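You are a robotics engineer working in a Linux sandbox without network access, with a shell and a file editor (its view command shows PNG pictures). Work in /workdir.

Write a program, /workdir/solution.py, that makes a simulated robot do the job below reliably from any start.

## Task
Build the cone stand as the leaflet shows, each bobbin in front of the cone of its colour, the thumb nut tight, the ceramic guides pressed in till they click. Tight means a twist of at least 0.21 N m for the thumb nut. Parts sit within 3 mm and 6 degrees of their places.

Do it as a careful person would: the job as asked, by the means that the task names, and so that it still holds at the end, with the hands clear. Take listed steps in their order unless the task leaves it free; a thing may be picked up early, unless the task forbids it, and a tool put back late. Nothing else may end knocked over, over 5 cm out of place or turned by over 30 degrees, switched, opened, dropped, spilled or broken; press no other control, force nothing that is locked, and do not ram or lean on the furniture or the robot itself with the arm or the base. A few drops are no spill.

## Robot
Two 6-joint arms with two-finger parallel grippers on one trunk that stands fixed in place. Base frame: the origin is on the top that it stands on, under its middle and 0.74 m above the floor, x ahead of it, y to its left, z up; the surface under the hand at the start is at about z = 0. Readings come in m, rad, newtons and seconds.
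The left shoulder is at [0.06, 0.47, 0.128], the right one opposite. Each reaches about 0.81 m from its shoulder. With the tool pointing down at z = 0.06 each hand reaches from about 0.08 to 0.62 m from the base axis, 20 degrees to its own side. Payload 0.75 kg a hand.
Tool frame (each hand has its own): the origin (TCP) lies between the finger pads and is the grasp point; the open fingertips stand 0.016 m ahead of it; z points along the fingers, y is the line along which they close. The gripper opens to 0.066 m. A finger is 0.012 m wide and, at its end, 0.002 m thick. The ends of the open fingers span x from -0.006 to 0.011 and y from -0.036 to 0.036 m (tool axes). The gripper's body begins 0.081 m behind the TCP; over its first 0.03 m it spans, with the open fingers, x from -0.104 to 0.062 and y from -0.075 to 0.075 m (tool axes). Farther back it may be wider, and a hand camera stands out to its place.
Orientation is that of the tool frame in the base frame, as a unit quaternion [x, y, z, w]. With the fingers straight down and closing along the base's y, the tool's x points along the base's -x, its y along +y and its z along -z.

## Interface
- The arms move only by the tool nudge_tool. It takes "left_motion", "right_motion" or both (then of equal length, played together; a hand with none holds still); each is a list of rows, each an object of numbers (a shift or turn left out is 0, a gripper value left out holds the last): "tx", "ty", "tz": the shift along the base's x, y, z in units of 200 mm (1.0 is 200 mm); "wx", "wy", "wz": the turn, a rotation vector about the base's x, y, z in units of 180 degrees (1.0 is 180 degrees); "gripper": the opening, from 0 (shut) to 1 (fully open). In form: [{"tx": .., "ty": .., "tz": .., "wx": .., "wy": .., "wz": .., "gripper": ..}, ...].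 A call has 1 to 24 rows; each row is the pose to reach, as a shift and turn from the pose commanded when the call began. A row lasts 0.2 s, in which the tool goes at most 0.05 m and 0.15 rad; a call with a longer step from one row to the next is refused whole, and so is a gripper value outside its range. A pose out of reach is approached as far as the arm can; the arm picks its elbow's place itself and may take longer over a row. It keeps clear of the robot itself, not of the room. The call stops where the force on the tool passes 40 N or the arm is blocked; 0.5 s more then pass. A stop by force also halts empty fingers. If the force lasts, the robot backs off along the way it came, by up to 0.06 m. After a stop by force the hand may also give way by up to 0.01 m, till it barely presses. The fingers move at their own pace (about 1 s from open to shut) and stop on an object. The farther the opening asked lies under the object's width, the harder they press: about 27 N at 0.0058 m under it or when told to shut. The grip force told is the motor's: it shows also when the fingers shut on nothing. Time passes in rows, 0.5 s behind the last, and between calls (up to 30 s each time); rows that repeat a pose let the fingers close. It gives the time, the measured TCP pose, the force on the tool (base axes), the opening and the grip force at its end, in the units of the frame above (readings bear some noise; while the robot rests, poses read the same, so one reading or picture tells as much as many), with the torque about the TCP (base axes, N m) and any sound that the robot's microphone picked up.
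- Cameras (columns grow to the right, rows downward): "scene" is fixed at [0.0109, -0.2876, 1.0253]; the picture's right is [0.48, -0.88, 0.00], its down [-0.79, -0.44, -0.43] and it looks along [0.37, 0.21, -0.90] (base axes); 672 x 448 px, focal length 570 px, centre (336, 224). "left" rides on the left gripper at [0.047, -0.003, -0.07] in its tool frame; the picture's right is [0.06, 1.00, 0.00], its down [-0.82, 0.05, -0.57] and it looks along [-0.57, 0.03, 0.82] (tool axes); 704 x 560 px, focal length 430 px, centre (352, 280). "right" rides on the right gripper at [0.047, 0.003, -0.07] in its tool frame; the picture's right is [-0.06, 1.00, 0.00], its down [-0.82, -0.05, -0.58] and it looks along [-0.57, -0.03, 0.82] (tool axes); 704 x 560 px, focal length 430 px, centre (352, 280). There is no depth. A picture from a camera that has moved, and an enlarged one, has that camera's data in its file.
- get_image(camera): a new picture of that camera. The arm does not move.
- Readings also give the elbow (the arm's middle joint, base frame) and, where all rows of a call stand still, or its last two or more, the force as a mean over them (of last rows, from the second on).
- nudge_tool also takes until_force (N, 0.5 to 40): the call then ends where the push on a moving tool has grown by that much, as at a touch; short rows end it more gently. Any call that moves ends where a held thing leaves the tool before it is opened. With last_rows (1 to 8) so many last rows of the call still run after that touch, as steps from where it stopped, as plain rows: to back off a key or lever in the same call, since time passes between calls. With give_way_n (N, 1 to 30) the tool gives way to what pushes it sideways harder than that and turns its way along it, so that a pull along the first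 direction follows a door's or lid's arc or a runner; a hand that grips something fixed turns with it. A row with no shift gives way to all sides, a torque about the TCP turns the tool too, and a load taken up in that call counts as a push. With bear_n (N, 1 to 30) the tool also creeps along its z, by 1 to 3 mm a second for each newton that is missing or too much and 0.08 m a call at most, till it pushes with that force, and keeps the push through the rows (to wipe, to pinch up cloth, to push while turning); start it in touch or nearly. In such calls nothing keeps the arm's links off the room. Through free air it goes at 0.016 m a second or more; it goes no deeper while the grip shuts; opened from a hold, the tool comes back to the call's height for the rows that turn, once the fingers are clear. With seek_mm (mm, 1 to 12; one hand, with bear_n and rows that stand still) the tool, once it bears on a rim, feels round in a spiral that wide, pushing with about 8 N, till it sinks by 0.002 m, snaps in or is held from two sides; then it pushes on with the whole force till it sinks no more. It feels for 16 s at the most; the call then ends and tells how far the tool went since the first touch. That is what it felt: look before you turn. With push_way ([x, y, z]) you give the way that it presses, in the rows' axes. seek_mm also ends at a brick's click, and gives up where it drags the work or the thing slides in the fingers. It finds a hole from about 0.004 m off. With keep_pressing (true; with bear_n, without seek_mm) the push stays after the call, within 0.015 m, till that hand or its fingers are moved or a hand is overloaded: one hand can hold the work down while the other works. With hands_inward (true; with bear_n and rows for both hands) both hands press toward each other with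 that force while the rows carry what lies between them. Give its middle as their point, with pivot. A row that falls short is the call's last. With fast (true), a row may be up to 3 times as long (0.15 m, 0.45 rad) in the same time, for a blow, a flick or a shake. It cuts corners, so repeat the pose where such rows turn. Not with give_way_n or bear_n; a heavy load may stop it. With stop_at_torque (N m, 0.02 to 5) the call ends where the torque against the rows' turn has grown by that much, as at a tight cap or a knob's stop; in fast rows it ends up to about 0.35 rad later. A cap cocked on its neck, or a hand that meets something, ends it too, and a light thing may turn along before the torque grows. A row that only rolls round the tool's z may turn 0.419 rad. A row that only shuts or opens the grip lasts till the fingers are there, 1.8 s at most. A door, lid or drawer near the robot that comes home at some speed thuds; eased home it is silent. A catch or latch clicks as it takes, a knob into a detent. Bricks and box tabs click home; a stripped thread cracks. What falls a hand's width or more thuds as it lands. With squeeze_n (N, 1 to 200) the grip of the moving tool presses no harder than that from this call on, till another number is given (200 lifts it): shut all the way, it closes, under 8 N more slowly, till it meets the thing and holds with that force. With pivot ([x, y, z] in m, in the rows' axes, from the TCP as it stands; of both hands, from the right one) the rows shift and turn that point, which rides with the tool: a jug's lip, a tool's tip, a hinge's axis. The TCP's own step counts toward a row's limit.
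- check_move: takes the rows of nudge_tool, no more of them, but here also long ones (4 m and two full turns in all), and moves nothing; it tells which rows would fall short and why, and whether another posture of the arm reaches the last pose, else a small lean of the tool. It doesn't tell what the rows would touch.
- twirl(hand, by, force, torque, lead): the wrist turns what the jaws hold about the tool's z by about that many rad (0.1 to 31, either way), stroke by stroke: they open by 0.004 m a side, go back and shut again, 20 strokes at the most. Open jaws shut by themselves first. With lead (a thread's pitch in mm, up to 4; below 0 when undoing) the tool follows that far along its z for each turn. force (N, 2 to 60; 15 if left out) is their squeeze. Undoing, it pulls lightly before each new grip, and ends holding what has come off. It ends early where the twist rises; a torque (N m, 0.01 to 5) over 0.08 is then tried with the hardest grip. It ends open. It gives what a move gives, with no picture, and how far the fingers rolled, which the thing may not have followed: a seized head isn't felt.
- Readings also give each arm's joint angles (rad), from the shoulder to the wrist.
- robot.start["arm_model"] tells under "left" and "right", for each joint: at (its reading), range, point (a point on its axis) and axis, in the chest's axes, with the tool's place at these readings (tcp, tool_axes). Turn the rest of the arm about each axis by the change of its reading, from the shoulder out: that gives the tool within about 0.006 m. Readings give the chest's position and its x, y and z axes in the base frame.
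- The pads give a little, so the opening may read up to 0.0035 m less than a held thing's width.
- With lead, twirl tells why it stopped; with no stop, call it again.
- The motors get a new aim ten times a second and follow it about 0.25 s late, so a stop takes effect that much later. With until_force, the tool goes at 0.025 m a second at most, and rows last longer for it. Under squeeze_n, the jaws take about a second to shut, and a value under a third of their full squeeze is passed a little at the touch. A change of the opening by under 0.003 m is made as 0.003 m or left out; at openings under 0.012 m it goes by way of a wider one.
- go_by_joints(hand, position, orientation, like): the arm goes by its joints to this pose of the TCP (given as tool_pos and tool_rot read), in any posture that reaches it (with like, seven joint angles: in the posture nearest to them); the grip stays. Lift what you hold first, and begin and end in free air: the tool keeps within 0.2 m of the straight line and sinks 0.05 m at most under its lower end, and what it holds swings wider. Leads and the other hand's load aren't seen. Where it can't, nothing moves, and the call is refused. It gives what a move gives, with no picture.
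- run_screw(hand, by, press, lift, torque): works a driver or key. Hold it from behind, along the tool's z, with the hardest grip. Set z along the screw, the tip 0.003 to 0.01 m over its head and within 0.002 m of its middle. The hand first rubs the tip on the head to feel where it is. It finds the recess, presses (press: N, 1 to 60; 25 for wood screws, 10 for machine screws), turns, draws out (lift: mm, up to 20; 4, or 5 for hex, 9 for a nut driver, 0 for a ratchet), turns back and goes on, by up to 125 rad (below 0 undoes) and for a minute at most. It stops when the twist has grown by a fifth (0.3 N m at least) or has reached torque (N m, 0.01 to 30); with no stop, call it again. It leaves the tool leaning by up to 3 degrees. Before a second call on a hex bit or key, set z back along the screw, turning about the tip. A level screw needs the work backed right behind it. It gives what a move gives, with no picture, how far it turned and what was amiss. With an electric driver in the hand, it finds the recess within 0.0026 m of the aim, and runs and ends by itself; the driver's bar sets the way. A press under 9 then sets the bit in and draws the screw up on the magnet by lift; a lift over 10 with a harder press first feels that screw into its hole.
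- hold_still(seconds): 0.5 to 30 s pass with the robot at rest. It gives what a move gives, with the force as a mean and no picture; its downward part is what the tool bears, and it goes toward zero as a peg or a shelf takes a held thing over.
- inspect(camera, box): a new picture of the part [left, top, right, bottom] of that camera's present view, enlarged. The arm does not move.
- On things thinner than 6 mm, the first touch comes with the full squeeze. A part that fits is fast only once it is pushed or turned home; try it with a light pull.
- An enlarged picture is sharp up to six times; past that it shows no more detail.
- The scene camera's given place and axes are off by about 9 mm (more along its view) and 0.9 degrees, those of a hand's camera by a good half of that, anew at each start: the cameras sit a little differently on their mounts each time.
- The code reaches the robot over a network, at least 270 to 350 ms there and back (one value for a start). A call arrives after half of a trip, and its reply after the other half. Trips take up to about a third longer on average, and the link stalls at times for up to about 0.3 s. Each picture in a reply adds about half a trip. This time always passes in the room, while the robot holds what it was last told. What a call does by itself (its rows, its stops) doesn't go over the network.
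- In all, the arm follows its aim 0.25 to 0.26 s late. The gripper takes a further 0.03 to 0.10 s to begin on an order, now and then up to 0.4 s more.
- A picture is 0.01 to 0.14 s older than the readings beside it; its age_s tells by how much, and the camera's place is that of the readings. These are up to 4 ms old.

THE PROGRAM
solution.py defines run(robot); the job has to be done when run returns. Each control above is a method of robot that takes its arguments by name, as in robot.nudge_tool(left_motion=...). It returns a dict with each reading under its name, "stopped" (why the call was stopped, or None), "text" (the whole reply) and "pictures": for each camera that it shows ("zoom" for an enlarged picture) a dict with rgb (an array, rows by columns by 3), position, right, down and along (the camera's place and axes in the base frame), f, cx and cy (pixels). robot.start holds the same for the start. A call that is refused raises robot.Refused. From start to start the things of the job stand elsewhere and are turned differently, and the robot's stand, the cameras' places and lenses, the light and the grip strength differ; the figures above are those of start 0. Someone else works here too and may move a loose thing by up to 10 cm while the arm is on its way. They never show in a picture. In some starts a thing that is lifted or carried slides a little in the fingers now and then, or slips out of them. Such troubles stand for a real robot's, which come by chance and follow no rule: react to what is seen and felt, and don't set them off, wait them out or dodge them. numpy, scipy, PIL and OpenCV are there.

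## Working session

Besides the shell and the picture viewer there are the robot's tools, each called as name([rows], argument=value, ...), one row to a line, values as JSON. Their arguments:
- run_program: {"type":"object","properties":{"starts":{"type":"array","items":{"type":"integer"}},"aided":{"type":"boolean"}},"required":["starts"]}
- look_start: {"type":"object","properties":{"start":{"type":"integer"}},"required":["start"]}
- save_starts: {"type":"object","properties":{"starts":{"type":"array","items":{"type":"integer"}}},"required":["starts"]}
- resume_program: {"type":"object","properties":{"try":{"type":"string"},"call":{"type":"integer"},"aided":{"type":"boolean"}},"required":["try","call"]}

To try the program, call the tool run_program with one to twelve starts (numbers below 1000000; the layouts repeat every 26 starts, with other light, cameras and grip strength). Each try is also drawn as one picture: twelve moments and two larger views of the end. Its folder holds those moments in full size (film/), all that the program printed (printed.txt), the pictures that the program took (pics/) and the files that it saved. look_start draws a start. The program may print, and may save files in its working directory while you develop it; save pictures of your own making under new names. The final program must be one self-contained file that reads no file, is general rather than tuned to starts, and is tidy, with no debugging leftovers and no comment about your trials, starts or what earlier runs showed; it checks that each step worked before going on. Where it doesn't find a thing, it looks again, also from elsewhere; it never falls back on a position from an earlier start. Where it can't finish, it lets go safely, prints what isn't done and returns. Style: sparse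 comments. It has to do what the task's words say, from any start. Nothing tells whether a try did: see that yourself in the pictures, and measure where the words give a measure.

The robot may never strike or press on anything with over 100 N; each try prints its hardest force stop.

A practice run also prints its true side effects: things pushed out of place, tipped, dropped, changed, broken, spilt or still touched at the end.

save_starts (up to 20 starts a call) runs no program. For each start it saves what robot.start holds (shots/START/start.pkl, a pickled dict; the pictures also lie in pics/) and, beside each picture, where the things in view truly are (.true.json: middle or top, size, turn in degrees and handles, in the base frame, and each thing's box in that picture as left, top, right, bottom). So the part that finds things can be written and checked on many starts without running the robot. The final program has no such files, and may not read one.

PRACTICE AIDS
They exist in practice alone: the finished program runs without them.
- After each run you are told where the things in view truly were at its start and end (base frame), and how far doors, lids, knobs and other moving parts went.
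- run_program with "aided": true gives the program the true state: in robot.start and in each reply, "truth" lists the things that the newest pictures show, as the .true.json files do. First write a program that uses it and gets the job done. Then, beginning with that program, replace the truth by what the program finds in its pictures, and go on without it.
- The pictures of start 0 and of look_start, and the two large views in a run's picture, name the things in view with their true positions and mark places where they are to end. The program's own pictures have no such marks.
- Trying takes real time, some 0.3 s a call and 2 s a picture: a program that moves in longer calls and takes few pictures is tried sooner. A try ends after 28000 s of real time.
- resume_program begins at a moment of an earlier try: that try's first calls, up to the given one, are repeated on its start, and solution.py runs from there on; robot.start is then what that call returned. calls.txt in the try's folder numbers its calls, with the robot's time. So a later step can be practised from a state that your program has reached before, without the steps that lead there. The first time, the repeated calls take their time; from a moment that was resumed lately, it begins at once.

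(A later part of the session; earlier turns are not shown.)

resume_program(try="045_start250", call=121)

```text
start 250: the program ran to its end; ended at 705 s after 248 calls; force stops 0; side effects: cs spindle0 is still touched; picture: runs/051_start250/film.png
truly, at the start (base frame, m): cone stand base middle [0.319, -0.08, 0.021], turned -156.0 degrees; square mast middle [0.429, -0.402, 0.121], turned -87.0 degrees; spindle middle [0.33, 0.126, 0.062], turned 81.0 degrees; cone dish middle [0.358, 0.299, 0.015], turned 81.0 degrees; felt pad middle [0.26, 0.21, 0.02], turned 81.0 degrees; brown thread cone middle [0.427, 0.197, 0.05], turned 81.0 degrees; large brown bobbin middle [0.355, -0.42, 0.015], turned 93.0 degrees; spindle middle [0.409, 0.114, 0.062], turned 81.0 degrees; cone dish middle [0.343, 0.21, 0.015], turned 81.0 degrees; felt pad middle [0.248, 0.133, 0.02], turned 81.0 degrees; cone holder middle [0.257, 0.277, 0.027], turned -132.0 degrees; blue thread cone middle [0.441, 0.286, 0.05], turned 81.0 degrees; large blue bobbin middle [0.336, -0.351, 0.015], turned 118.0 degrees; guide arm middle [0.276, -0.339, 0.022], turned -87.0 degrees; thick washer middle [0.421, -0.327, 0.019], turned 93.0 degrees; thumb nut middle [0.417, -0.257, 0.018], turned 93.0 degrees
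truly, at the end (base frame, m): cone stand base middle [0.224, -0.062, 0.021], turned -158.0 degrees; square mast middle [0.427, -0.402, 0.121], turned -88.0 degrees; spindle middle [0.291, -0.044, 0.109], turned 76.0 degrees; cone dish middle [0.358, 0.299, 0.015], turned 81.0 degrees; cone holder middle [0.268, 0.369, 0.022], turned 106.0 degrees; brown thread cone middle [0.427, 0.197, 0.05], turned 81.0 degrees; large brown bobbin middle [0.231, -0.011, 0.02], turned 83.0 degrees; spindle middle [0.409, 0.114, 0.062], turned 81.0 degrees; cone dish middle [0.343, 0.21, 0.015], turned 81.0 degrees; blue thread cone middle [0.441, 0.286, 0.05], turned 81.0 degrees; large blue bobbin middle [0.183, -0.031, 0.02], turned 180.0 degrees; guide arm middle [0.274, -0.339, 0.022], turned -88.0 degrees; thick washer middle [0.419, -0.328, 0.019], turned 92.0 degrees; thumb nut middle [0.416, -0.258, 0.018], turned 92.0 degrees; ceramic thread guide middle [0.34, -0.238, 0.017], turned 170.0 degrees; ceramic thread guide middle [0.318, -0.31, 0.017], turned 93.0 degrees
[157] [-0.7 -0.1 17.8] [-1.9  1.6 18. ] [-1.1 -0.7 17.4]s [-2.6 -0.9 10. ]+ [16. -0. 77.]
[173] [ 1.   0.7 17.1] [ 2.1  0.7 16.9]+ [-0.8 -0.  17.1] [-3.  -0.5  6.8]+ [12. -0. 78.]
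[206] [ 0.5 -0.1 16.4] [ 1.  -0.8 15.9]+ [ 0.9 -0.3 17.2] [ 2. -0. 17.]+ [-0.5  0.8 16.8]s [ 1.2  0.5 16.8]+ [ 0.  -0.2 16.8] [-1.8 -0.3  5.4]+ [14. -0. 78.]
[214] [-0.6 -0.8  9.4] [13. -0. 78.]
[225] [-0.8 -0.9  9.6] [10. -0. 78.]
[233] [-1.  -1.  10.8] [ 8. -0. 79.]
[245] [-0.3 -0.6 15.4] [-2.5 -0.6  3.2]+ [ 6. -0. 79.]
[270] [-0.7  0.7 16.7] [ 1.7  0.7 16.2]+ [-1.1  0.6 16.5] [ 2.8  0.4 16.1]+ [-3.  -1.   9.2]s [ 8.  0. 77.]
[279] [-0.9  0.1 16.7] [-3.4 -1.   5.5]+ [ 6. -0. 78.]
[301] [-0.8  0.9 16.6] [ 0.9  1.1 16.2]+ [ 0.3  1.1 16.7] [ 1.8  1.3 16.2]+ [ 0.1 -0.8 16. ]s [-1.3 -1.3  2.7]+ [ 7. -0. 77.]
[309] [ 0.4 -0.4 13.6] [ 6. -0. 77.]
[347] [-0.8  0.  17.3] [ 0.9 -0.1 16.8]+ [-2.5 -1.2 17.5] [-0.6  0.6 16.8]s [ 0.2  0.2 16.6]+ [-1.5 -0.2 16.8] [ 0.7 -0.3 16.5]+ [ 0.1 -1.4 15.5]s [-0.4 -1.1  1.9]+ [14. -0. 76.]
[356] [ 0.2 -0.4 17.2] [-0.7 -0.8  7.7]+ [13. -0. 76.]
[368] [-0.2 -0.2 17. ] [-1.4 -0.4  6.9]+ [ 9. -0. 77.]
```

```bash
cd /workdir; ls; wc -l src/*; cat dev/build.py
```

```text
dev
old
pics
runs
shots
solution.py
src
src_024
src_025
src_027
src_032
src_035
src_036
src_042
start0
v
      0 src/__pycache__
    288 src/a_geom.py
    134 src/b_parts.py
    105 src/c_belief.py
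    293 src/d_vision.py
    287 src/e_arm.py
    155 src/f_eyes.py
    173 src/g_hands.py
    269 src/h_find.py
    180 src/i_plan.py
    299 src/j_handle.py
    348 src/k_job.py
   2531 total
import glob,sys
src='\n\n'.join(open(f).read() for f in sorted(glob.glob('/workdir/src/*.py')))
if len(sys.argv)>1:
    src+='\n\n'+'\n'.join(open(a).read() for a in sys.argv[1:])
open('/workdir/solution.py','w').write(src)wc: src/__pycache__: Is a directory
```

```bash
cd /workdir; cat src/k_job.py
```

```text
# ---------------------------------------------------------------- the job

# Per kind, in the leaflet's order: parent, places on it, height of the foot, entry and drop.
SEATS = {
    'bobbin': ('base', PINS, PLATE_TOP, 15.9, 0), 'spindle': ('base', BOSSES, PLATE_TOP, 17.9, 0),
    'dish': ('spindle', [(0, 0)] * 2, 17.9, 87.1, 0), 'felt': ('spindle', [(0, 0)] * 2, 21.9, 83.1, 11),
    'holder': ('spindle', [(0, 0)] * 2, 27.9, 77.1, 0), 'cone': ('spindle', [(0, 0)] * 2, 27.9, 77.1, 2),
    'mast': ('base', [SOCKET], PLATE_TOP, 27.9, 0), 'guide arm': ('mast', [(0, 0)], 200, 24.2, 0),
    'washer': ('mast', [(0, 0)], 209, 15.2, 0.5), 'nut': ('mast', [(0, 0)], 213, 12, 8),
    'guide': ('guide arm', ((-68, 0), (68, 0)), 2, 7, 1.5),
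}
SIDES = ('brown', 'blue')
COVERED = ('spindle', 'dish', 'felt', 'holder', 'washer')


class Job(Handler):
    WOUND, UNWOUND = -2.7, 2.4

    def __init__(self, robot):
        super().__init__(robot)
        self.todo = [(kind, side) for kind, seat in SEATS.items() for side in range(len(seat[1]))]
        self.placed = {('base', 0): self.base}
        self.faults = []

    # -- the base

    def base_cost(self, T):
        """How hard it is for the left hand to reach both spindles and for the right to work on top, beside the camera's pole."""
        bosses, socket = apply(T, np.c_[BOSSES, (0, 0)] * MM), apply(T, np.r_[SOCKET, 0] * MM)
        left = np.linalg.norm((bosses - self.left.shoulder)[:, :2], axis=1).max()
        return left + 4 * max(norm((socket - self.right.shoulder)[:2]) - 0.435, 0) + max(0.2 - socket[0], 2 * (0.152 - bosses[:, 0].min()), 0)

    def slide_route(self):
        """Poses along which the base can slide to its handiest free place. It follows a turn only while it slides."""
        start, cell = self.base.T, 0.006
        rim = Box((-120, -65, 0), (120, 65, 0)).skin(0.015)
        rim = rim[(np.abs(rim[:, :2]) > (0.119, 0.064)).any(1)]
        grid = np.mgrid[0:0.58:cell, -0.42:0.2:cell]
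        P = np.c_[grid.reshape(2, -1).T, np.full(grid[0].size, 0.007)]
        free = [t.shape.distance(apply(inv(t.T), P)) for t in self.known() if t is not self.base]
        free = np.min(free + [self.fixed_room(P), self.leaflet_room(P)], 0).reshape(grid[0].shape)

        def room(T):
            return map_coordinates(free, (apply(T, rim)[:, :2] + (0, 0.42)).T / cell, order=1).min()

        least = min(0.012, room(start) - MM)
        ends = [flat_pose(x, y, start[2, 3], yaw_of(start) + turn * DEG) for x in spaced(0.16, 0.3, 0.01)
                for y in spaced(-0.17, 0.0, 0.01) for turn in range(-50, 51, 10)]
        vias = [np.array([x, start[1, 3] + y]) for x in np.r_[start[0, 3], 0.17:0.39:0.03] for y in (0, -0.02, 0.02)]
        for end in sorted(ends, key=lambda T: self.base_cost(T) + 0.025 * norm(gap(T, start)[3:])):
            if room(end) < 0.015:
                continue
            turn, (a, b) = gap(end, start)[5], (start[:2, 3], end[:2, 3])
            for via in sorted(vias, key=lambda p: norm(p - a) + norm(b - p)):
                marks = np.cumsum([0, norm(via - a) + 1e-6, norm(b - via) + 1e-6])
                if marks[2] > 0.3 * abs(turn):
                    way = [flat_pose(*[np.interp(s, marks, c) for c in zip(a, via, b)], start[2, 3], yaw_of(start) + turn * s / marks[2])
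                           for s in spaced(0, marks[2], 0.008)[1:]]
                    if all(room(T) > least for T in way):
                        return way
        return [start]

    def slide_base(self, way):
        """The base is too heavy to lift, so it is slid by its socket."""
        arm, base = self.right, self.base
        holds = [pose(np.r_[SOCKET, 24] * MM - R @ TIP, R) for tilt in (0, 10, 20, 30) for heading in (0, 90, 180, 270)
                 for R in [hand_axes(heading * DEG, tilt * DEG)]]
        costs = [self.cheapest(arm, None, base.T, [h], 0.05, 0.044)[0]
                 + max(self.cheapest(arm, base, T, [h], 0.05, 0.044)[0] for T in way[::-4]) for h in holds]
        if np.isinf(min(costs)):
            raise NoWay('the hand cannot get at the base')
        hold = holds[np.argmin(costs)]
        self.use(arm)
        self.travel(arm, raised(base.T @ hold, 0.04), 0.044)
        self.glance(arm, base)
        arm.go(base.T @ hold, 0.012)
        arm.settle(base.T @ hold)
        arm.grip(0, squeeze_n=200)
        if abs(arm.opening - 0.028) > 4 * MM:
            raise Trouble('the fingers missed the socket')
        hold, lead = inv(base.T) @ arm.tool, np.zeros(6)
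        try:
            for T in way[3::4] + way[-1:]:
                goal = shifted(raised(T @ hold, 0.007), lead)
                if arm.go(goal, 0.008, learn=False) or not 0.024 < arm.opening < 0.034:
                    break
                lead = np.clip(gap(goal, arm.tool), -0.014, 0.014) * (1, 1, 0, 0, 0, 1)
        finally:
            arm.follow([arm.q], learn=False)
            T = arm.tool @ inv(hold)
            base.put(flat_pose(T[0, 3], T[1, 3], base.T[2, 3], yaw_of(T)), doubt((4, 4, 0.5), (0.1, 0.1, 4)))
        self.open_and_rise(arm, 0.046)

    def open_and_rise(self, arm, opening):
        arm.grip(opening)
        self.lift(arm, 0.06)

    def place_base(self):
        self.locate(self.base)
        for slides in range(6):
            self.find_strays()
            way = self.slide_route()
            if self.base_cost(self.base.T) < self.base_cost(way[-1]) + 0.025 + 0.02 * slides:
                return
            try:
                self.slide_base(way)
            except Trouble as trouble:
                print(f'{trouble}; trying again')
                self.open_and_rise(self.right, 0.05)
            self.locate(self.base)

    # -- the thumb nut

    def turn_nut(self, arm, angle, push=0.0, **options):
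        stud, start = pose(arm.load.T[:3, 3], self.placed['mast', 0].T[:3, :3]), raised(arm.tool, -push)
        path = [arm.q]
        for a in spaced(0, angle, 0.14)[1:]:
            q = arm.joints_for(stud @ flat_pose(0, 0, -a * PITCH / (2 * np.pi), -a) @ inv(stud) @ start, path[-1])
            if q is None:
                break
            path.append(q)
        return arm.follow(path[1:] or path, learn=False, idle=0.02, **options)

    def leave_nut(self, arm, nut, seat):
        height, arm.load = seat.offset(nut)[2], None
        arm.grip(0.043)
        nut.put(seat.at(height), doubt((0.3, 0.3, 1.5), 1), seat.parent)
        self.jostle(seat.parent)

    def start_nut(self, arm, nut, seat):
        """Bears down and turns, so that the thread catches before the nut is let go."""
        def bear_down():
            arm.go(self.aim(arm, seat, 3.5 * MM, arm.tool[:3, :3]), 0.004, learn=False)

        try:
            bear_down()
            self.turn_nut(arm, min(self.UNWOUND - arm.q[5], np.pi), 3 * MM, stop_at_torque=0.15)
            if seat.offset(nut)[2] > seat.drop:
                bear_down()
        except Trouble as trouble:
            print(trouble)
        self.leave_nut(arm, nut, seat)

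    def nut_hold(self, arm, nut):
        axes = turn_onto(arm.tool[:3, 2], -nut.parent.axis) @ arm.tool[:3, :3]
        return pose(nut.at(z=HOLDS['nut'][0]) - axes[:, 2] * TIP[2], axes)

    def regrip_nut(self, arm, nut):
        arm.follow([np.r_[arm.q[:5], a] for a in spaced(arm.q[5], self.WOUND, 0.14)])
        self.glance(arm, nut, doubt((2, 2, 3), 2), doubt((4, 4, 8), 3))
        arm.settle(self.nut_hold(arm, nut), 0.7 * MM)
        self.take_up(arm, nut)

    def return_to_nut(self, arm, nut, seat):
        """Finds the top of the mast afresh. Where the nut is still on it, the open hand goes back over it."""
        seat.parent.loosen(doubt(0.5, (1.5, 1.5, 2)))
        nut.put(seat.at(0.005), doubt((0.5, 0.5, 4), 1), seat.parent)
        for nth in (0, 3, 6):
            view = self.view_of(arm, nut.middle, 0.2, nth)
            if view and nut in view.shown:
                self.travel(arm, raised(self.nut_hold(arm, nut), 0.035), 0.043)
                arm.go(self.nut_hold(arm, nut), 0.012)
                return True
        nut.known = nut.fitted = False
        return False

    def tighten(self, arm):
        """Turns on in small steps till the twist is ample or the fingers slip. Returns the twist read."""
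        twists = [0.0, 0.0]
        for _ in range(12):
            self.turn_nut(arm, 0.045)
            twists.append(-arm.twist)
            if min(twists[-2:]) > 0.38:
                break
        return float(np.mean(sorted(twists)[-2:]))

    def screw_down(self, arm, nut, seat):
        """Returns the twist that the seated nut was given, less the wrist's own friction."""
        drags, twists = [0.05], []
        for _ in range(24):
            self.regrip_nut(arm, nut)
            if not self.turn_nut(arm, self.UNWOUND - arm.q[5], stop_at_torque=0.13):
                drags.append(-arm.twist)
            elif seat.offset(nut)[2] < 2.5 * MM:
                twists.append(self.tighten(arm) - np.median(drags))
            self.leave_nut(arm, nut, seat)
            if max(twists, default=0) > 0.26 or sum(t > 0.15 for t in twists) == 3:
                break
        self.open_and_rise(arm, 0.043)
        self.check_seated(arm, nut, seat)
        return max(twists, default=0)

    def fit_nut(self, nut, seat):
        arm = self.right
        for attempt in range(5):
            try:
                if not (attempt and self.return_to_nut(arm, nut, seat)):
                    self.fit_part(nut, seat, self.start_nut)
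                twist = self.screw_down(arm, nut, seat)
                if twist < 0.21:
                    self.faults.append(f'the thumb nut is not tight ({twist:.2f} N m)')
                return
            except Trouble as trouble:
                print(f'{trouble}; trying again')
                arm.load = None
                self.open_and_rise(arm, 0.05)
        raise Lost('the thumb nut could not be screwed down')

    # -- the guides

    def press(self, arm, guide, seat):
        """Presses on the guide with shut fingertips till it clicks. It jams unless the push is central, so a
        tilted tip has its low corner set into the funnel. The mast leans that way under the push."""
        outwards = unit(seat.at()[:3, 3] - seat.parent.at(z=2))
        crown = seat.at(guide.shape.high[2])
        for step in (180, 15):
            holds = [pose(-R @ (nail, 0, 16.7) * MM, R) for tilt, nail in ((0, 4), (8, 7.5), (15, 7.8))
                     for heading in range(0, 360, step) for R in [hand_axes(heading * DEG, tilt * DEG)]]
            hold = self.cheapest(arm, guide, crown, holds, 0.025, 0.02)[1]
            if hold is not None:
                break
        else:
            raise NoWay('the fingers cannot get at the guide')

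        def tool(height):
            return seat.at(guide.shape.high[2] + height) @ hold

        self.travel(arm, tool(0.018), 0.025)
        self.glance(arm, guide, doubt((1, 1, 3), 2))
        arm.grip(0, squeeze_n=200)
        arm.settle(tool(0.005))
        rest = arm.force[2]
        for depth in spaced(0.004, 0.032, 0.004):
            stopped = arm.go(pose(outwards * min(0.3 * depth, 0.005)) @ tool(-depth), 0.003, learn=False)
            if stopped or arm.clicked or arm.force[2] - rest > 25:
                break
        arm.go(tool(0.015), 0.008, learn=False)
        self.jostle(seat.parent)
        self.lift(arm, 0.01, 0.025)

    def fit_guide(self, guide, seat):
        self.left.clicked = self.right.clicked = False
        for _ in range(6):
            if guide.parent is not seat.parent or not guide.known:
                self.fit_part(guide, seat, self.release)
            try:
                if not self.clicked(guide):
                    self.press(self.worker, guide, seat)
            except Trouble as trouble:
                print(f'{trouble}; trying again')
                self.lift(self.worker, 0.04)
                if not self.clicked(guide):
                    guide.fitted = False
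                    self.locate(guide)
                    guide.fitted = guide.parent is seat.parent
            if self.clicked(guide):
                return guide.put(seat.at(), doubt(0.3, 0.5), seat.parent)
        self.faults.append('a ceramic guide has not clicked home')

    def square_up(self):
        """The mast has play in its socket; a pinch of the flat fingertips sets the guide arm square with the base."""
        arm, bar = self.right, self.placed['guide arm', 0]
        holds = [pose(EX * x * MM) @ hold_on(bar, hand_axes(heading * DEG, tilt * DEG), False)
                 for x in (-39, 39) for heading in (0, 180) for tilt in (0, 10)]
        for nth in range(4):
            self.jostle(bar)
            view = self.view_of(arm, bar.middle, 0.2, nth)
            if not view or bar not in view.shown:
                continue
            skew = wrap(yaw_of(inv(self.base.T) @ bar.T), np.pi)
            beyond = flat_pose(0, 0, 0, -(1.5 + 0.4 * nth) * skew)
            hold = self.cheapest(arm, bar, bar.T @ beyond, holds, 0.035, 0.04)[1]
            if abs(skew) < 1.3 * DEG or hold is None:
                return
            self.travel(arm, raised(bar.T @ beyond @ hold, 0.035), 0.04)
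            self.glance(arm, bar)
            arm.go(bar.T @ beyond @ hold, 0.012)
            arm.settle(bar.T @ beyond @ hold)
            arm.grip(0, squeeze_n=15)
            self.open_and_rise(arm, 0.04)
            bar.parent.correct(np.r_[np.zeros(5), -skew / 2])
            bar.parent.loosen(doubt(0, (0, 0, 2)))

    # -- step by step

    def part_for(self, kind, side):
        loose = sorted((t for t in self.things if t.kind == kind and not t.fitted), key=lambda t: not t.known)
        if len(COLOURS[kind]) == 1:
            return loose[0]
        for _ in range(3):
            match = [t for t in loose if t.colour == SIDES[side]]
            if len(match) == 1:
                return match[0]
            for thing in loose:
                thing.colour = None
                self.locate(thing)
        raise Lost(f'no {SIDES[side]} {kind} can be told')

    def step(self, kind, side):
        parent, places, z, entry, drop = SEATS[kind]
        seat = Seat(self.placed[parent, side if parent == 'spindle' else 0], *places[side], z, entry, drop)
        part = self.part_for(kind, side)
        if kind == 'nut':
            self.fit_nut(part, seat)
        elif kind == 'guide':
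            self.fit_guide(part, seat)
        else:
            self.fit_part(part, seat, {'cone': self.release_centred, 'guide arm': self.release_turned}.get(kind, self.release))
        self.placed[kind, side] = part

    def build(self):
        while self.todo:
            self.step(*self.todo[0])
            self.todo.pop(0)
        self.square_up()
        self.audit()

    def audit(self):
        """Looks once more at all that shows on the finished stand."""
        unseen = {part: f'{kind} {side + 1}' for (kind, side), part in self.placed.items() if kind not in COVERED}
        for nth, arm, distance in product((0, 4), (self.right, self.left), (0.22, 0.33)):
            for part in reversed(list(unseen)):
                view = part in unseen and self.view_of(arm, part.middle, distance, nth)
                for thing in view.shown if view else []:
                    unseen.pop(thing, None)
        self.faults += [f'{name} does not show in its place' for name in unseen.values()]

    def withdraw(self):
        """Lays down what is still held and takes both hands clear."""
        for arm in sorted(self.arms, key=lambda arm: arm.parked):
            for action in (self.put_aside, self.park) if arm.load else (self.park,):
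                try:
                    action(arm)
                except Trouble as trouble:
                    print(trouble)


def run(robot):
    job = Job(robot)
    try:
        job.survey()
        job.place_base()
        job.build()
    except (Trouble, Lost) as trouble:
        print(f'Stopped: {trouble}')
    job.withdraw()
    undone = job.faults + [f'{kind} {side + 1} is not fitted' for kind, side in job.todo]
    print('Not done: ' + '; '.join(undone) if undone else 'The cone stand is built.')
```

```bash
cd /workdir; cat src/j_handle.py
```

```text
# ---------------------------------------------------------------- handling things

SHOULDER = np.eye(6)[1]


class Handler(Planner):
    """Picks things up and sets them into their seats."""

    def __init__(self, robot):
        super().__init__(robot)
        self.worker, self.origin = self.right, None

    def glance(self, arm, thing, *slacks):
        """A close look, in which the thing has to show. It may have moved within the slacks, the least first."""
        view = self.look(arm)
        for slack in slacks or [None]:
            if slack is not None:
                self.recheck(view, thing, slack)
            shown, missing = self.track(view)
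            if thing in shown:
                break
        else:
            raise Trouble(f'the {thing.kind} does not show where it should be')
        if self.base in missing and self.base.sought:
            raise Trouble('the base does not show where it should be')

    def see_load(self, arm):
        """The load may have slid or turned between the fingers."""
        part = arm.load
        pivot = TIP - part.local[:3, 3]
        part.loosen(doubt((0.3, 0.05, 0.3), (0.1, 0.5, 0.1), pivot))
        self.glance(arm, part, doubt((4, 0.3, 4), (3, 12, 3), pivot), doubt((8, 0.5, 12), (5, 25, 5), pivot))

    def jostle(self, thing):
        """What has been touched may have shifted within its play."""
        if thing.large:
            thing.loosen(doubt((0.2, 0.2, 0) if thing is self.base else (1, 1, 0), (0, 0, 0.2)))
        else:
            for other in self.known():
                if other is thing or other.parent is thing:
                    other.loosen(doubt(0.2, (0.4, 0.4, 1.2)))
            if thing.parent is not None:
                self.jostle(thing.parent)

    def pick(self, arm, part, hold, spare):
        axes, rise = (part.T @ hold)[:3, :3], self.rise(part, part.T)
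        slack = doubt((4, 4, 1), 3, part.T[:3, :3] @ part.shape.centre)

        def tool():
            return pose(apply(part.T, apply(hold, TIP)) - axes @ TIP, axes)

        above = max(apply(part.T, part.shape.skin)[:, 2].max() - apply(tool(), TIP)[2], 0) + 0.012
        self.use(arm)
        self.travel(arm, raised(tool(), above + 0.015), min(HOLDS[part.kind][1] * MM + spare + 2 * MM, arm.FULL))
        self.glance(arm, part, slack)
        arm.settle(raised(tool(), above), 1.5 * MM)
        self.glance(arm, part, slack)
        arm.go(tool(), 0.012)
        arm.settle(tool(), 4 * MM, 1)
        if norm(gap(tool(), arm.tool)[:3]) > 5 * MM:
            raise Trouble(f'the fingers do not get round the {part.kind}')
        arm.settle(tool())
        self.origin = part.T, part.parent
        self.take_up(arm, part)
        self.jostle(self.origin[1] or self.trays[arm])
        self.lift(arm, rise)
        if part.kind in SLENDER:
            self.see_load(arm)
            if self.way_room(arm, arm.q, arm.opening) < 5 * MM:
                self.lift(arm, self.rise(part, part.T))

    def take_up(self, arm, part):
        arm.grip(0, squeeze_n=SQUEEZE.get(part.kind, 200))
        if not arm.holds(part):
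            raise Trouble(f'the fingers closed to {arm.opening / MM:.0f} mm on the {part.kind}')
        local = inv(arm.tool) @ part.T
        grip = apply(local, EZ * HOLDS[part.kind][0] * MM)
        local[1, 3] -= grip[1]
        part.reset(arm.hand, local, doubt((1, 0.3, 1), (1.5, 2, 1.5), grip * (1, 0, 1) - local[:3, 3]))
        if part.kind in SQUEEZE:
            part.shape = Squashed(part.shape, local[1, :3], arm.opening / HOLDS[part.kind][1] / MM)
        arm.load = part

    def aim(self, arm, seat, height, axes):
        """The tool pose, near these axes, that has the load in line with its seat and so far above it."""
        part, target = arm.load, seat.at(height)
        R = axes @ part.local[:3, :3]
        R = turn_onto(R[:, 2], target[:3, 2]) @ R
        period = HOLDS[part.kind][2]
        if period:
            R = rot(target[:3, 2] * wrap(rotvec(target[:3, :3] @ R.T) @ target[:3, 2], period * DEG)) @ R
        return pose(target[:3, 3], R) @ inv(part.local)

    def bring(self, arm, seat):
        """Carries the load to just above a seat. Returns the hand's axes there."""
        part, axes = arm.load, None
        for _ in range(3):
            hold = inv(part.local)
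            end = self.way_in(arm, part, hold, seat)[1]
            if end is None:
                raise NoWay(f'the {part.kind} cannot be set down as it is held')
            axes = (seat.at() @ end)[:3, :3]
            self.travel(arm, self.aim(arm, seat, seat.entry + 0.02, axes))
            self.see_load(arm)
            change = gap(inv(part.local), hold)
            if norm(change[:3]) < 4 * MM and norm(change[3:]) < 6 * DEG:
                break
        return axes

    def line_up(self, arm, seat, axes):
        """Joints that move together lag unevenly, so a dip is made by the shoulder alone. This puts the load on that arc."""
        for height in (6, 4, 6, 4):
            path, mouth = arm.line(self.aim(arm, seat, seat.entry, axes)), seat.at(seat.entry)[:3, 3]
            if path is None:
                raise NoWay(f'the {arm.name} arm cannot reach the seat of the {arm.load.kind}')
            arc = arm.jacobian(path[-1] + arm.offset, mouth)[:3, 1]
            arm.follow([path[-1] + SHOULDER * height * MM / arc[2]])
            miss = arm.load.T[:3, 3] - mouth
            if norm(miss - arc * miss[2] / arc[2]) < 0.7 * MM:
                break

    def dip(self, arm, seat, height, swirl=0.0):
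        """Down to a height over the seat; a swirl first rubs the load lightly round on the rim."""
        J, start = arm.jacobian(arm.q + arm.offset, arm.load.T[:3, 3])[:3, :3], seat.offset(arm.load)[2]
        turns = np.linspace(0, 1, 17 if swirl else 0)
        steps = [(seat.entry - 4 * MM * t, swirl * min(3 * t, 1) * rot(EZ * 4 * np.pi * t)[0]) for t in turns]
        steps += [(z, np.zeros(3)) for z in spaced(steps[-1][0] if steps else start, height, 0.004)]
        arm.follow([arm.q + SHOULDER * (z - start) / J[2, 1] + np.pad(np.linalg.solve(J, aside), (0, 3))
                    for z, aside in steps], learn=False)

    def mate(self, arm, seat):
        """Feels the load into its seat: line up and dip in; in the chamfer push on, on the rim look again."""
        part, axes = arm.load, self.bring(arm, seat)
        arm.go(self.aim(arm, seat, seat.entry + 0.01, axes), 0.008)
        for swirl in (0, 0, 1.2, 0, 2, 1.2, 2.8, 2):
            self.see_load(arm)
            self.line_up(arm, seat, axes)
            self.dip(arm, seat, max(seat.entry - 0.007, min(seat.drop, seat.entry - 0.006)), swirl * MM)
            offset = seat.offset(part)
            if norm(offset[:2]) < 1.8 * MM and 0.5 * MM < seat.entry - offset[2] < 3 * MM:
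                self.dip(arm, seat, max(offset[2] - (0.015 if part.kind in SLENDER else 0.008), seat.drop - 3 * MM))
            if seat.offset(part)[2] < seat.entry - 3 * MM:
                self.see_load(arm)
                if seat.offset(part)[2] < seat.entry - 2.5 * MM and self.slide_home(arm, seat, axes):
                    return
            self.jostle(seat.parent)
            arm.hand.loosen(2 * arm.SLACK)
            arm.go(self.aim(arm, seat, seat.entry + 0.008, axes), 0.008, learn=False)
        raise Trouble(f'the {part.kind} does not go in')

    def open_width(self, arm, part):
        return min((HOLDS[part.kind][1] + 6) * MM, arm.FULL)

    def lowest(self, arm, seat, axes):
        """The least height over its seat at which the load can be let go with room for the fingers."""
        opening = self.open_width(arm, arm.load)
        return next((height for height in spaced(seat.drop, seat.drop + 0.012, MM)
                     if self.hand_room(arm, self.aim(arm, seat, height, axes), opening) > 0.3 * seat.drop), seat.drop)

    def slide_home(self, arm, seat, axes):
        for extra in (0, 2, 5):
            low = self.lowest(arm, seat, axes)
            if seat.offset(arm.load)[2] < low + 1.5 * MM + 0.2 * seat.drop:
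                return True
            arm.go(self.aim(arm, seat, low - extra * MM, axes), 0.01, learn=False)
            self.see_load(arm)
        return seat.offset(arm.load)[2] < self.lowest(arm, seat, axes) + 2.5 * MM

    def let_go(self, arm, T, cov, parent=None):
        part, arm.load = arm.load, None
        for _ in range(3):
            arm.grip(self.open_width(arm, part))
            if arm.opening > self.open_width(arm, part) - 3 * MM:
                break
            arm.grip(0)
            self.lift(arm, 0.006)
        part.put(T, cov, parent)
        part.shape = SHAPES[part.kind]
        self.lift(arm, max(apply(T, part.shape.skin)[:, 2].max() - apply(arm.tool, TIP)[2], 0) + 0.02)

    def lay_down(self, arm, spot):
        part, axes = arm.load, self.bring(arm, spot)
        arm.go(self.aim(arm, spot, spot.drop + 6 * MM, axes), 0.01)
        arm.go(self.aim(arm, spot, spot.drop, axes), 0.004, learn=False)
        self.let_go(arm, raised(part.T, spot.T[2, 3] - part.T[2, 3]), doubt((2, 2, 1), 3))

    def put_aside(self, arm):
        """Puts the load back into its block, or down on any free place."""
        part = arm.load
        if part.kind in SLENDER:
            home = Seat(self.trays[part.arm], *part.home, SLENDER[part.kind])
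            if self.way_in(arm, part, inv(part.local), home)[1] is not None:
                self.mate(arm, home)
                return self.release(arm, part, home)
        for drop in (0, 4 * MM, 10 * MM):
            for place in islice(self.places(arm, part), 8):
                for spot in self.standing(arm, part, place, drop) + self.lying(arm, part, place, drop):
                    if self.way_in(arm, part, inv(part.local), spot)[1] is not None:
                        return self.lay_down(arm, spot)
        raise NoWay(f'there is no place to lay the {part.kind} down')

    def release(self, arm, part, seat):
        self.let_go(arm, seat.at() @ flat_pose(0, 0, 0, seat.turn(part)), doubt((0.3, 0.3, 1.5), 1.0), seat.parent)
        self.check_seated(arm, part, seat)

    def release_centred(self, arm, part, seat):
        """For a part with much play in its seat."""
        for near in spaced(0.8, 1.5, 0.1) * MM:
            offset = seat.offset(part)
            if norm(offset[:2]) < near:
                break
            arm.go(self.aim(arm, seat, np.clip(offset[2] + MM / 2, seat.drop, 0.006), arm.tool[:3, :3]), 0.004, learn=False)
            self.see_load(arm)
        self.let_go(arm, seat.at() @ pose(seat.offset(part) * (1, 1, 0)), doubt(1.5, 1.0), seat.parent)
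        self.check_seated(arm, part, seat)

    def release_turned(self, arm, part, seat):
        """Tightening the nut will drag the guide arm round, so it is first turned the other way within its play."""
        for _ in range(3):
            short = 3.2 * DEG - seat.turn(part)
            if short < 0.7 * DEG:
                break
            arm.go(part.T @ flat_pose(0, 0, 0, short) @ inv(part.local), 0.004, learn=False)
            self.see_load(arm)
        self.release(arm, part, seat)

    def check_seated(self, arm, part, seat):
        self.jostle(seat.parent)
        self.glance(arm, part, doubt((1, 1, 8), 4))
        if not seat.has(part):
            raise Trouble(f'the {part.kind} sits {norm(seat.offset(part)) / MM:.0f} mm off its place')

    def note_loss(self, arm, seat):
        """A thing that has slipped out is first sought where it would fall to."""
        part, arm.load = arm.load, None
        part.shape = SHAPES[part.kind]
        x, y, _ = part.middle
        for T, parent in (self.origin, (seat.at(), seat.parent)):
            if norm(apply(T, part.shape.centre)[:2] - (x, y)) < 0.015:
                return part.put(T, doubt((2, 2, 3), 2), parent)
        part.put(resting(part.shape, 0, 0, x, y, self.level_at(x, y)), doubt(5, 5))
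        part.known = False

    def clicked(self, part):
        """A guide that has clicked home is fast, and must not be pulled at."""
        return part.kind == 'guide' and any(arm.clicked for arm in self.arms)

    def recover(self, arm, part, seat):
        """Brings the hand back to free air, holding the part only if it truly is in the fingers."""
        if arm.load and self.clicked(part):
            self.let_go(arm, seat.at(), doubt(0.5, 1), seat.parent)
        if arm.load:
            arm.grip(0)
            if not arm.holds(part):
                self.note_loss(arm, seat)
        if arm.load:
            self.lift(arm, self.rise(part, part.T))
        else:
            arm.grip(min(max(arm.opening + 6 * MM, (HOLDS[part.kind][1] + 8) * MM), arm.FULL))
            self.lift(arm, 0.05)

    def fetch(self, part, seat):
        """Gets the part into a hand that can seat it. Returns that arm, or None where the part is in its seat."""
        for trip in range(5):
            if not self.clicked(part):
                self.locate(part)
            if self.clicked(part) or seat.has(part):
                return part.put(seat.at() @ flat_pose(0, 0, 0, seat.turn(part)), doubt(0.7, 1.0), seat.parent)
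            arm, (hold, spare), goal = self.choose(part, seat, trip < 3)
            self.worker = arm
            self.pick(arm, part, hold, spare)
            if goal is seat:
                return arm
            self.lay_down(arm, goal)
        raise Trouble(f'the {part.kind} cannot be brought into reach')

    def fit_part(self, part, seat, finish):
        """Seats a part, taking it up again after any mishap."""
        failures, self.worker = 0, part.arm
        for _ in range(10):
            try:
                self.find_strays()
                if self.worker.load and failures % 2 == 0:
                    self.put_aside(self.worker)
                arm = self.worker if self.worker.load else self.fetch(part, seat)
                if arm:
                    self.mate(arm, seat)
                    finish(arm, part, seat)
                part.fitted = True
                return
            except Trouble as trouble:
                print(f'{trouble}; trying again')
                self.barred.append(self.aimed)
                failures = failures + 1 if self.worker.load else 0
                try:
                    self.recover(self.worker, part, seat)
                except Trouble:
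                    self.recover(self.worker, part, seat)
        raise Lost(f'the {part.kind} could not be fitted')
```

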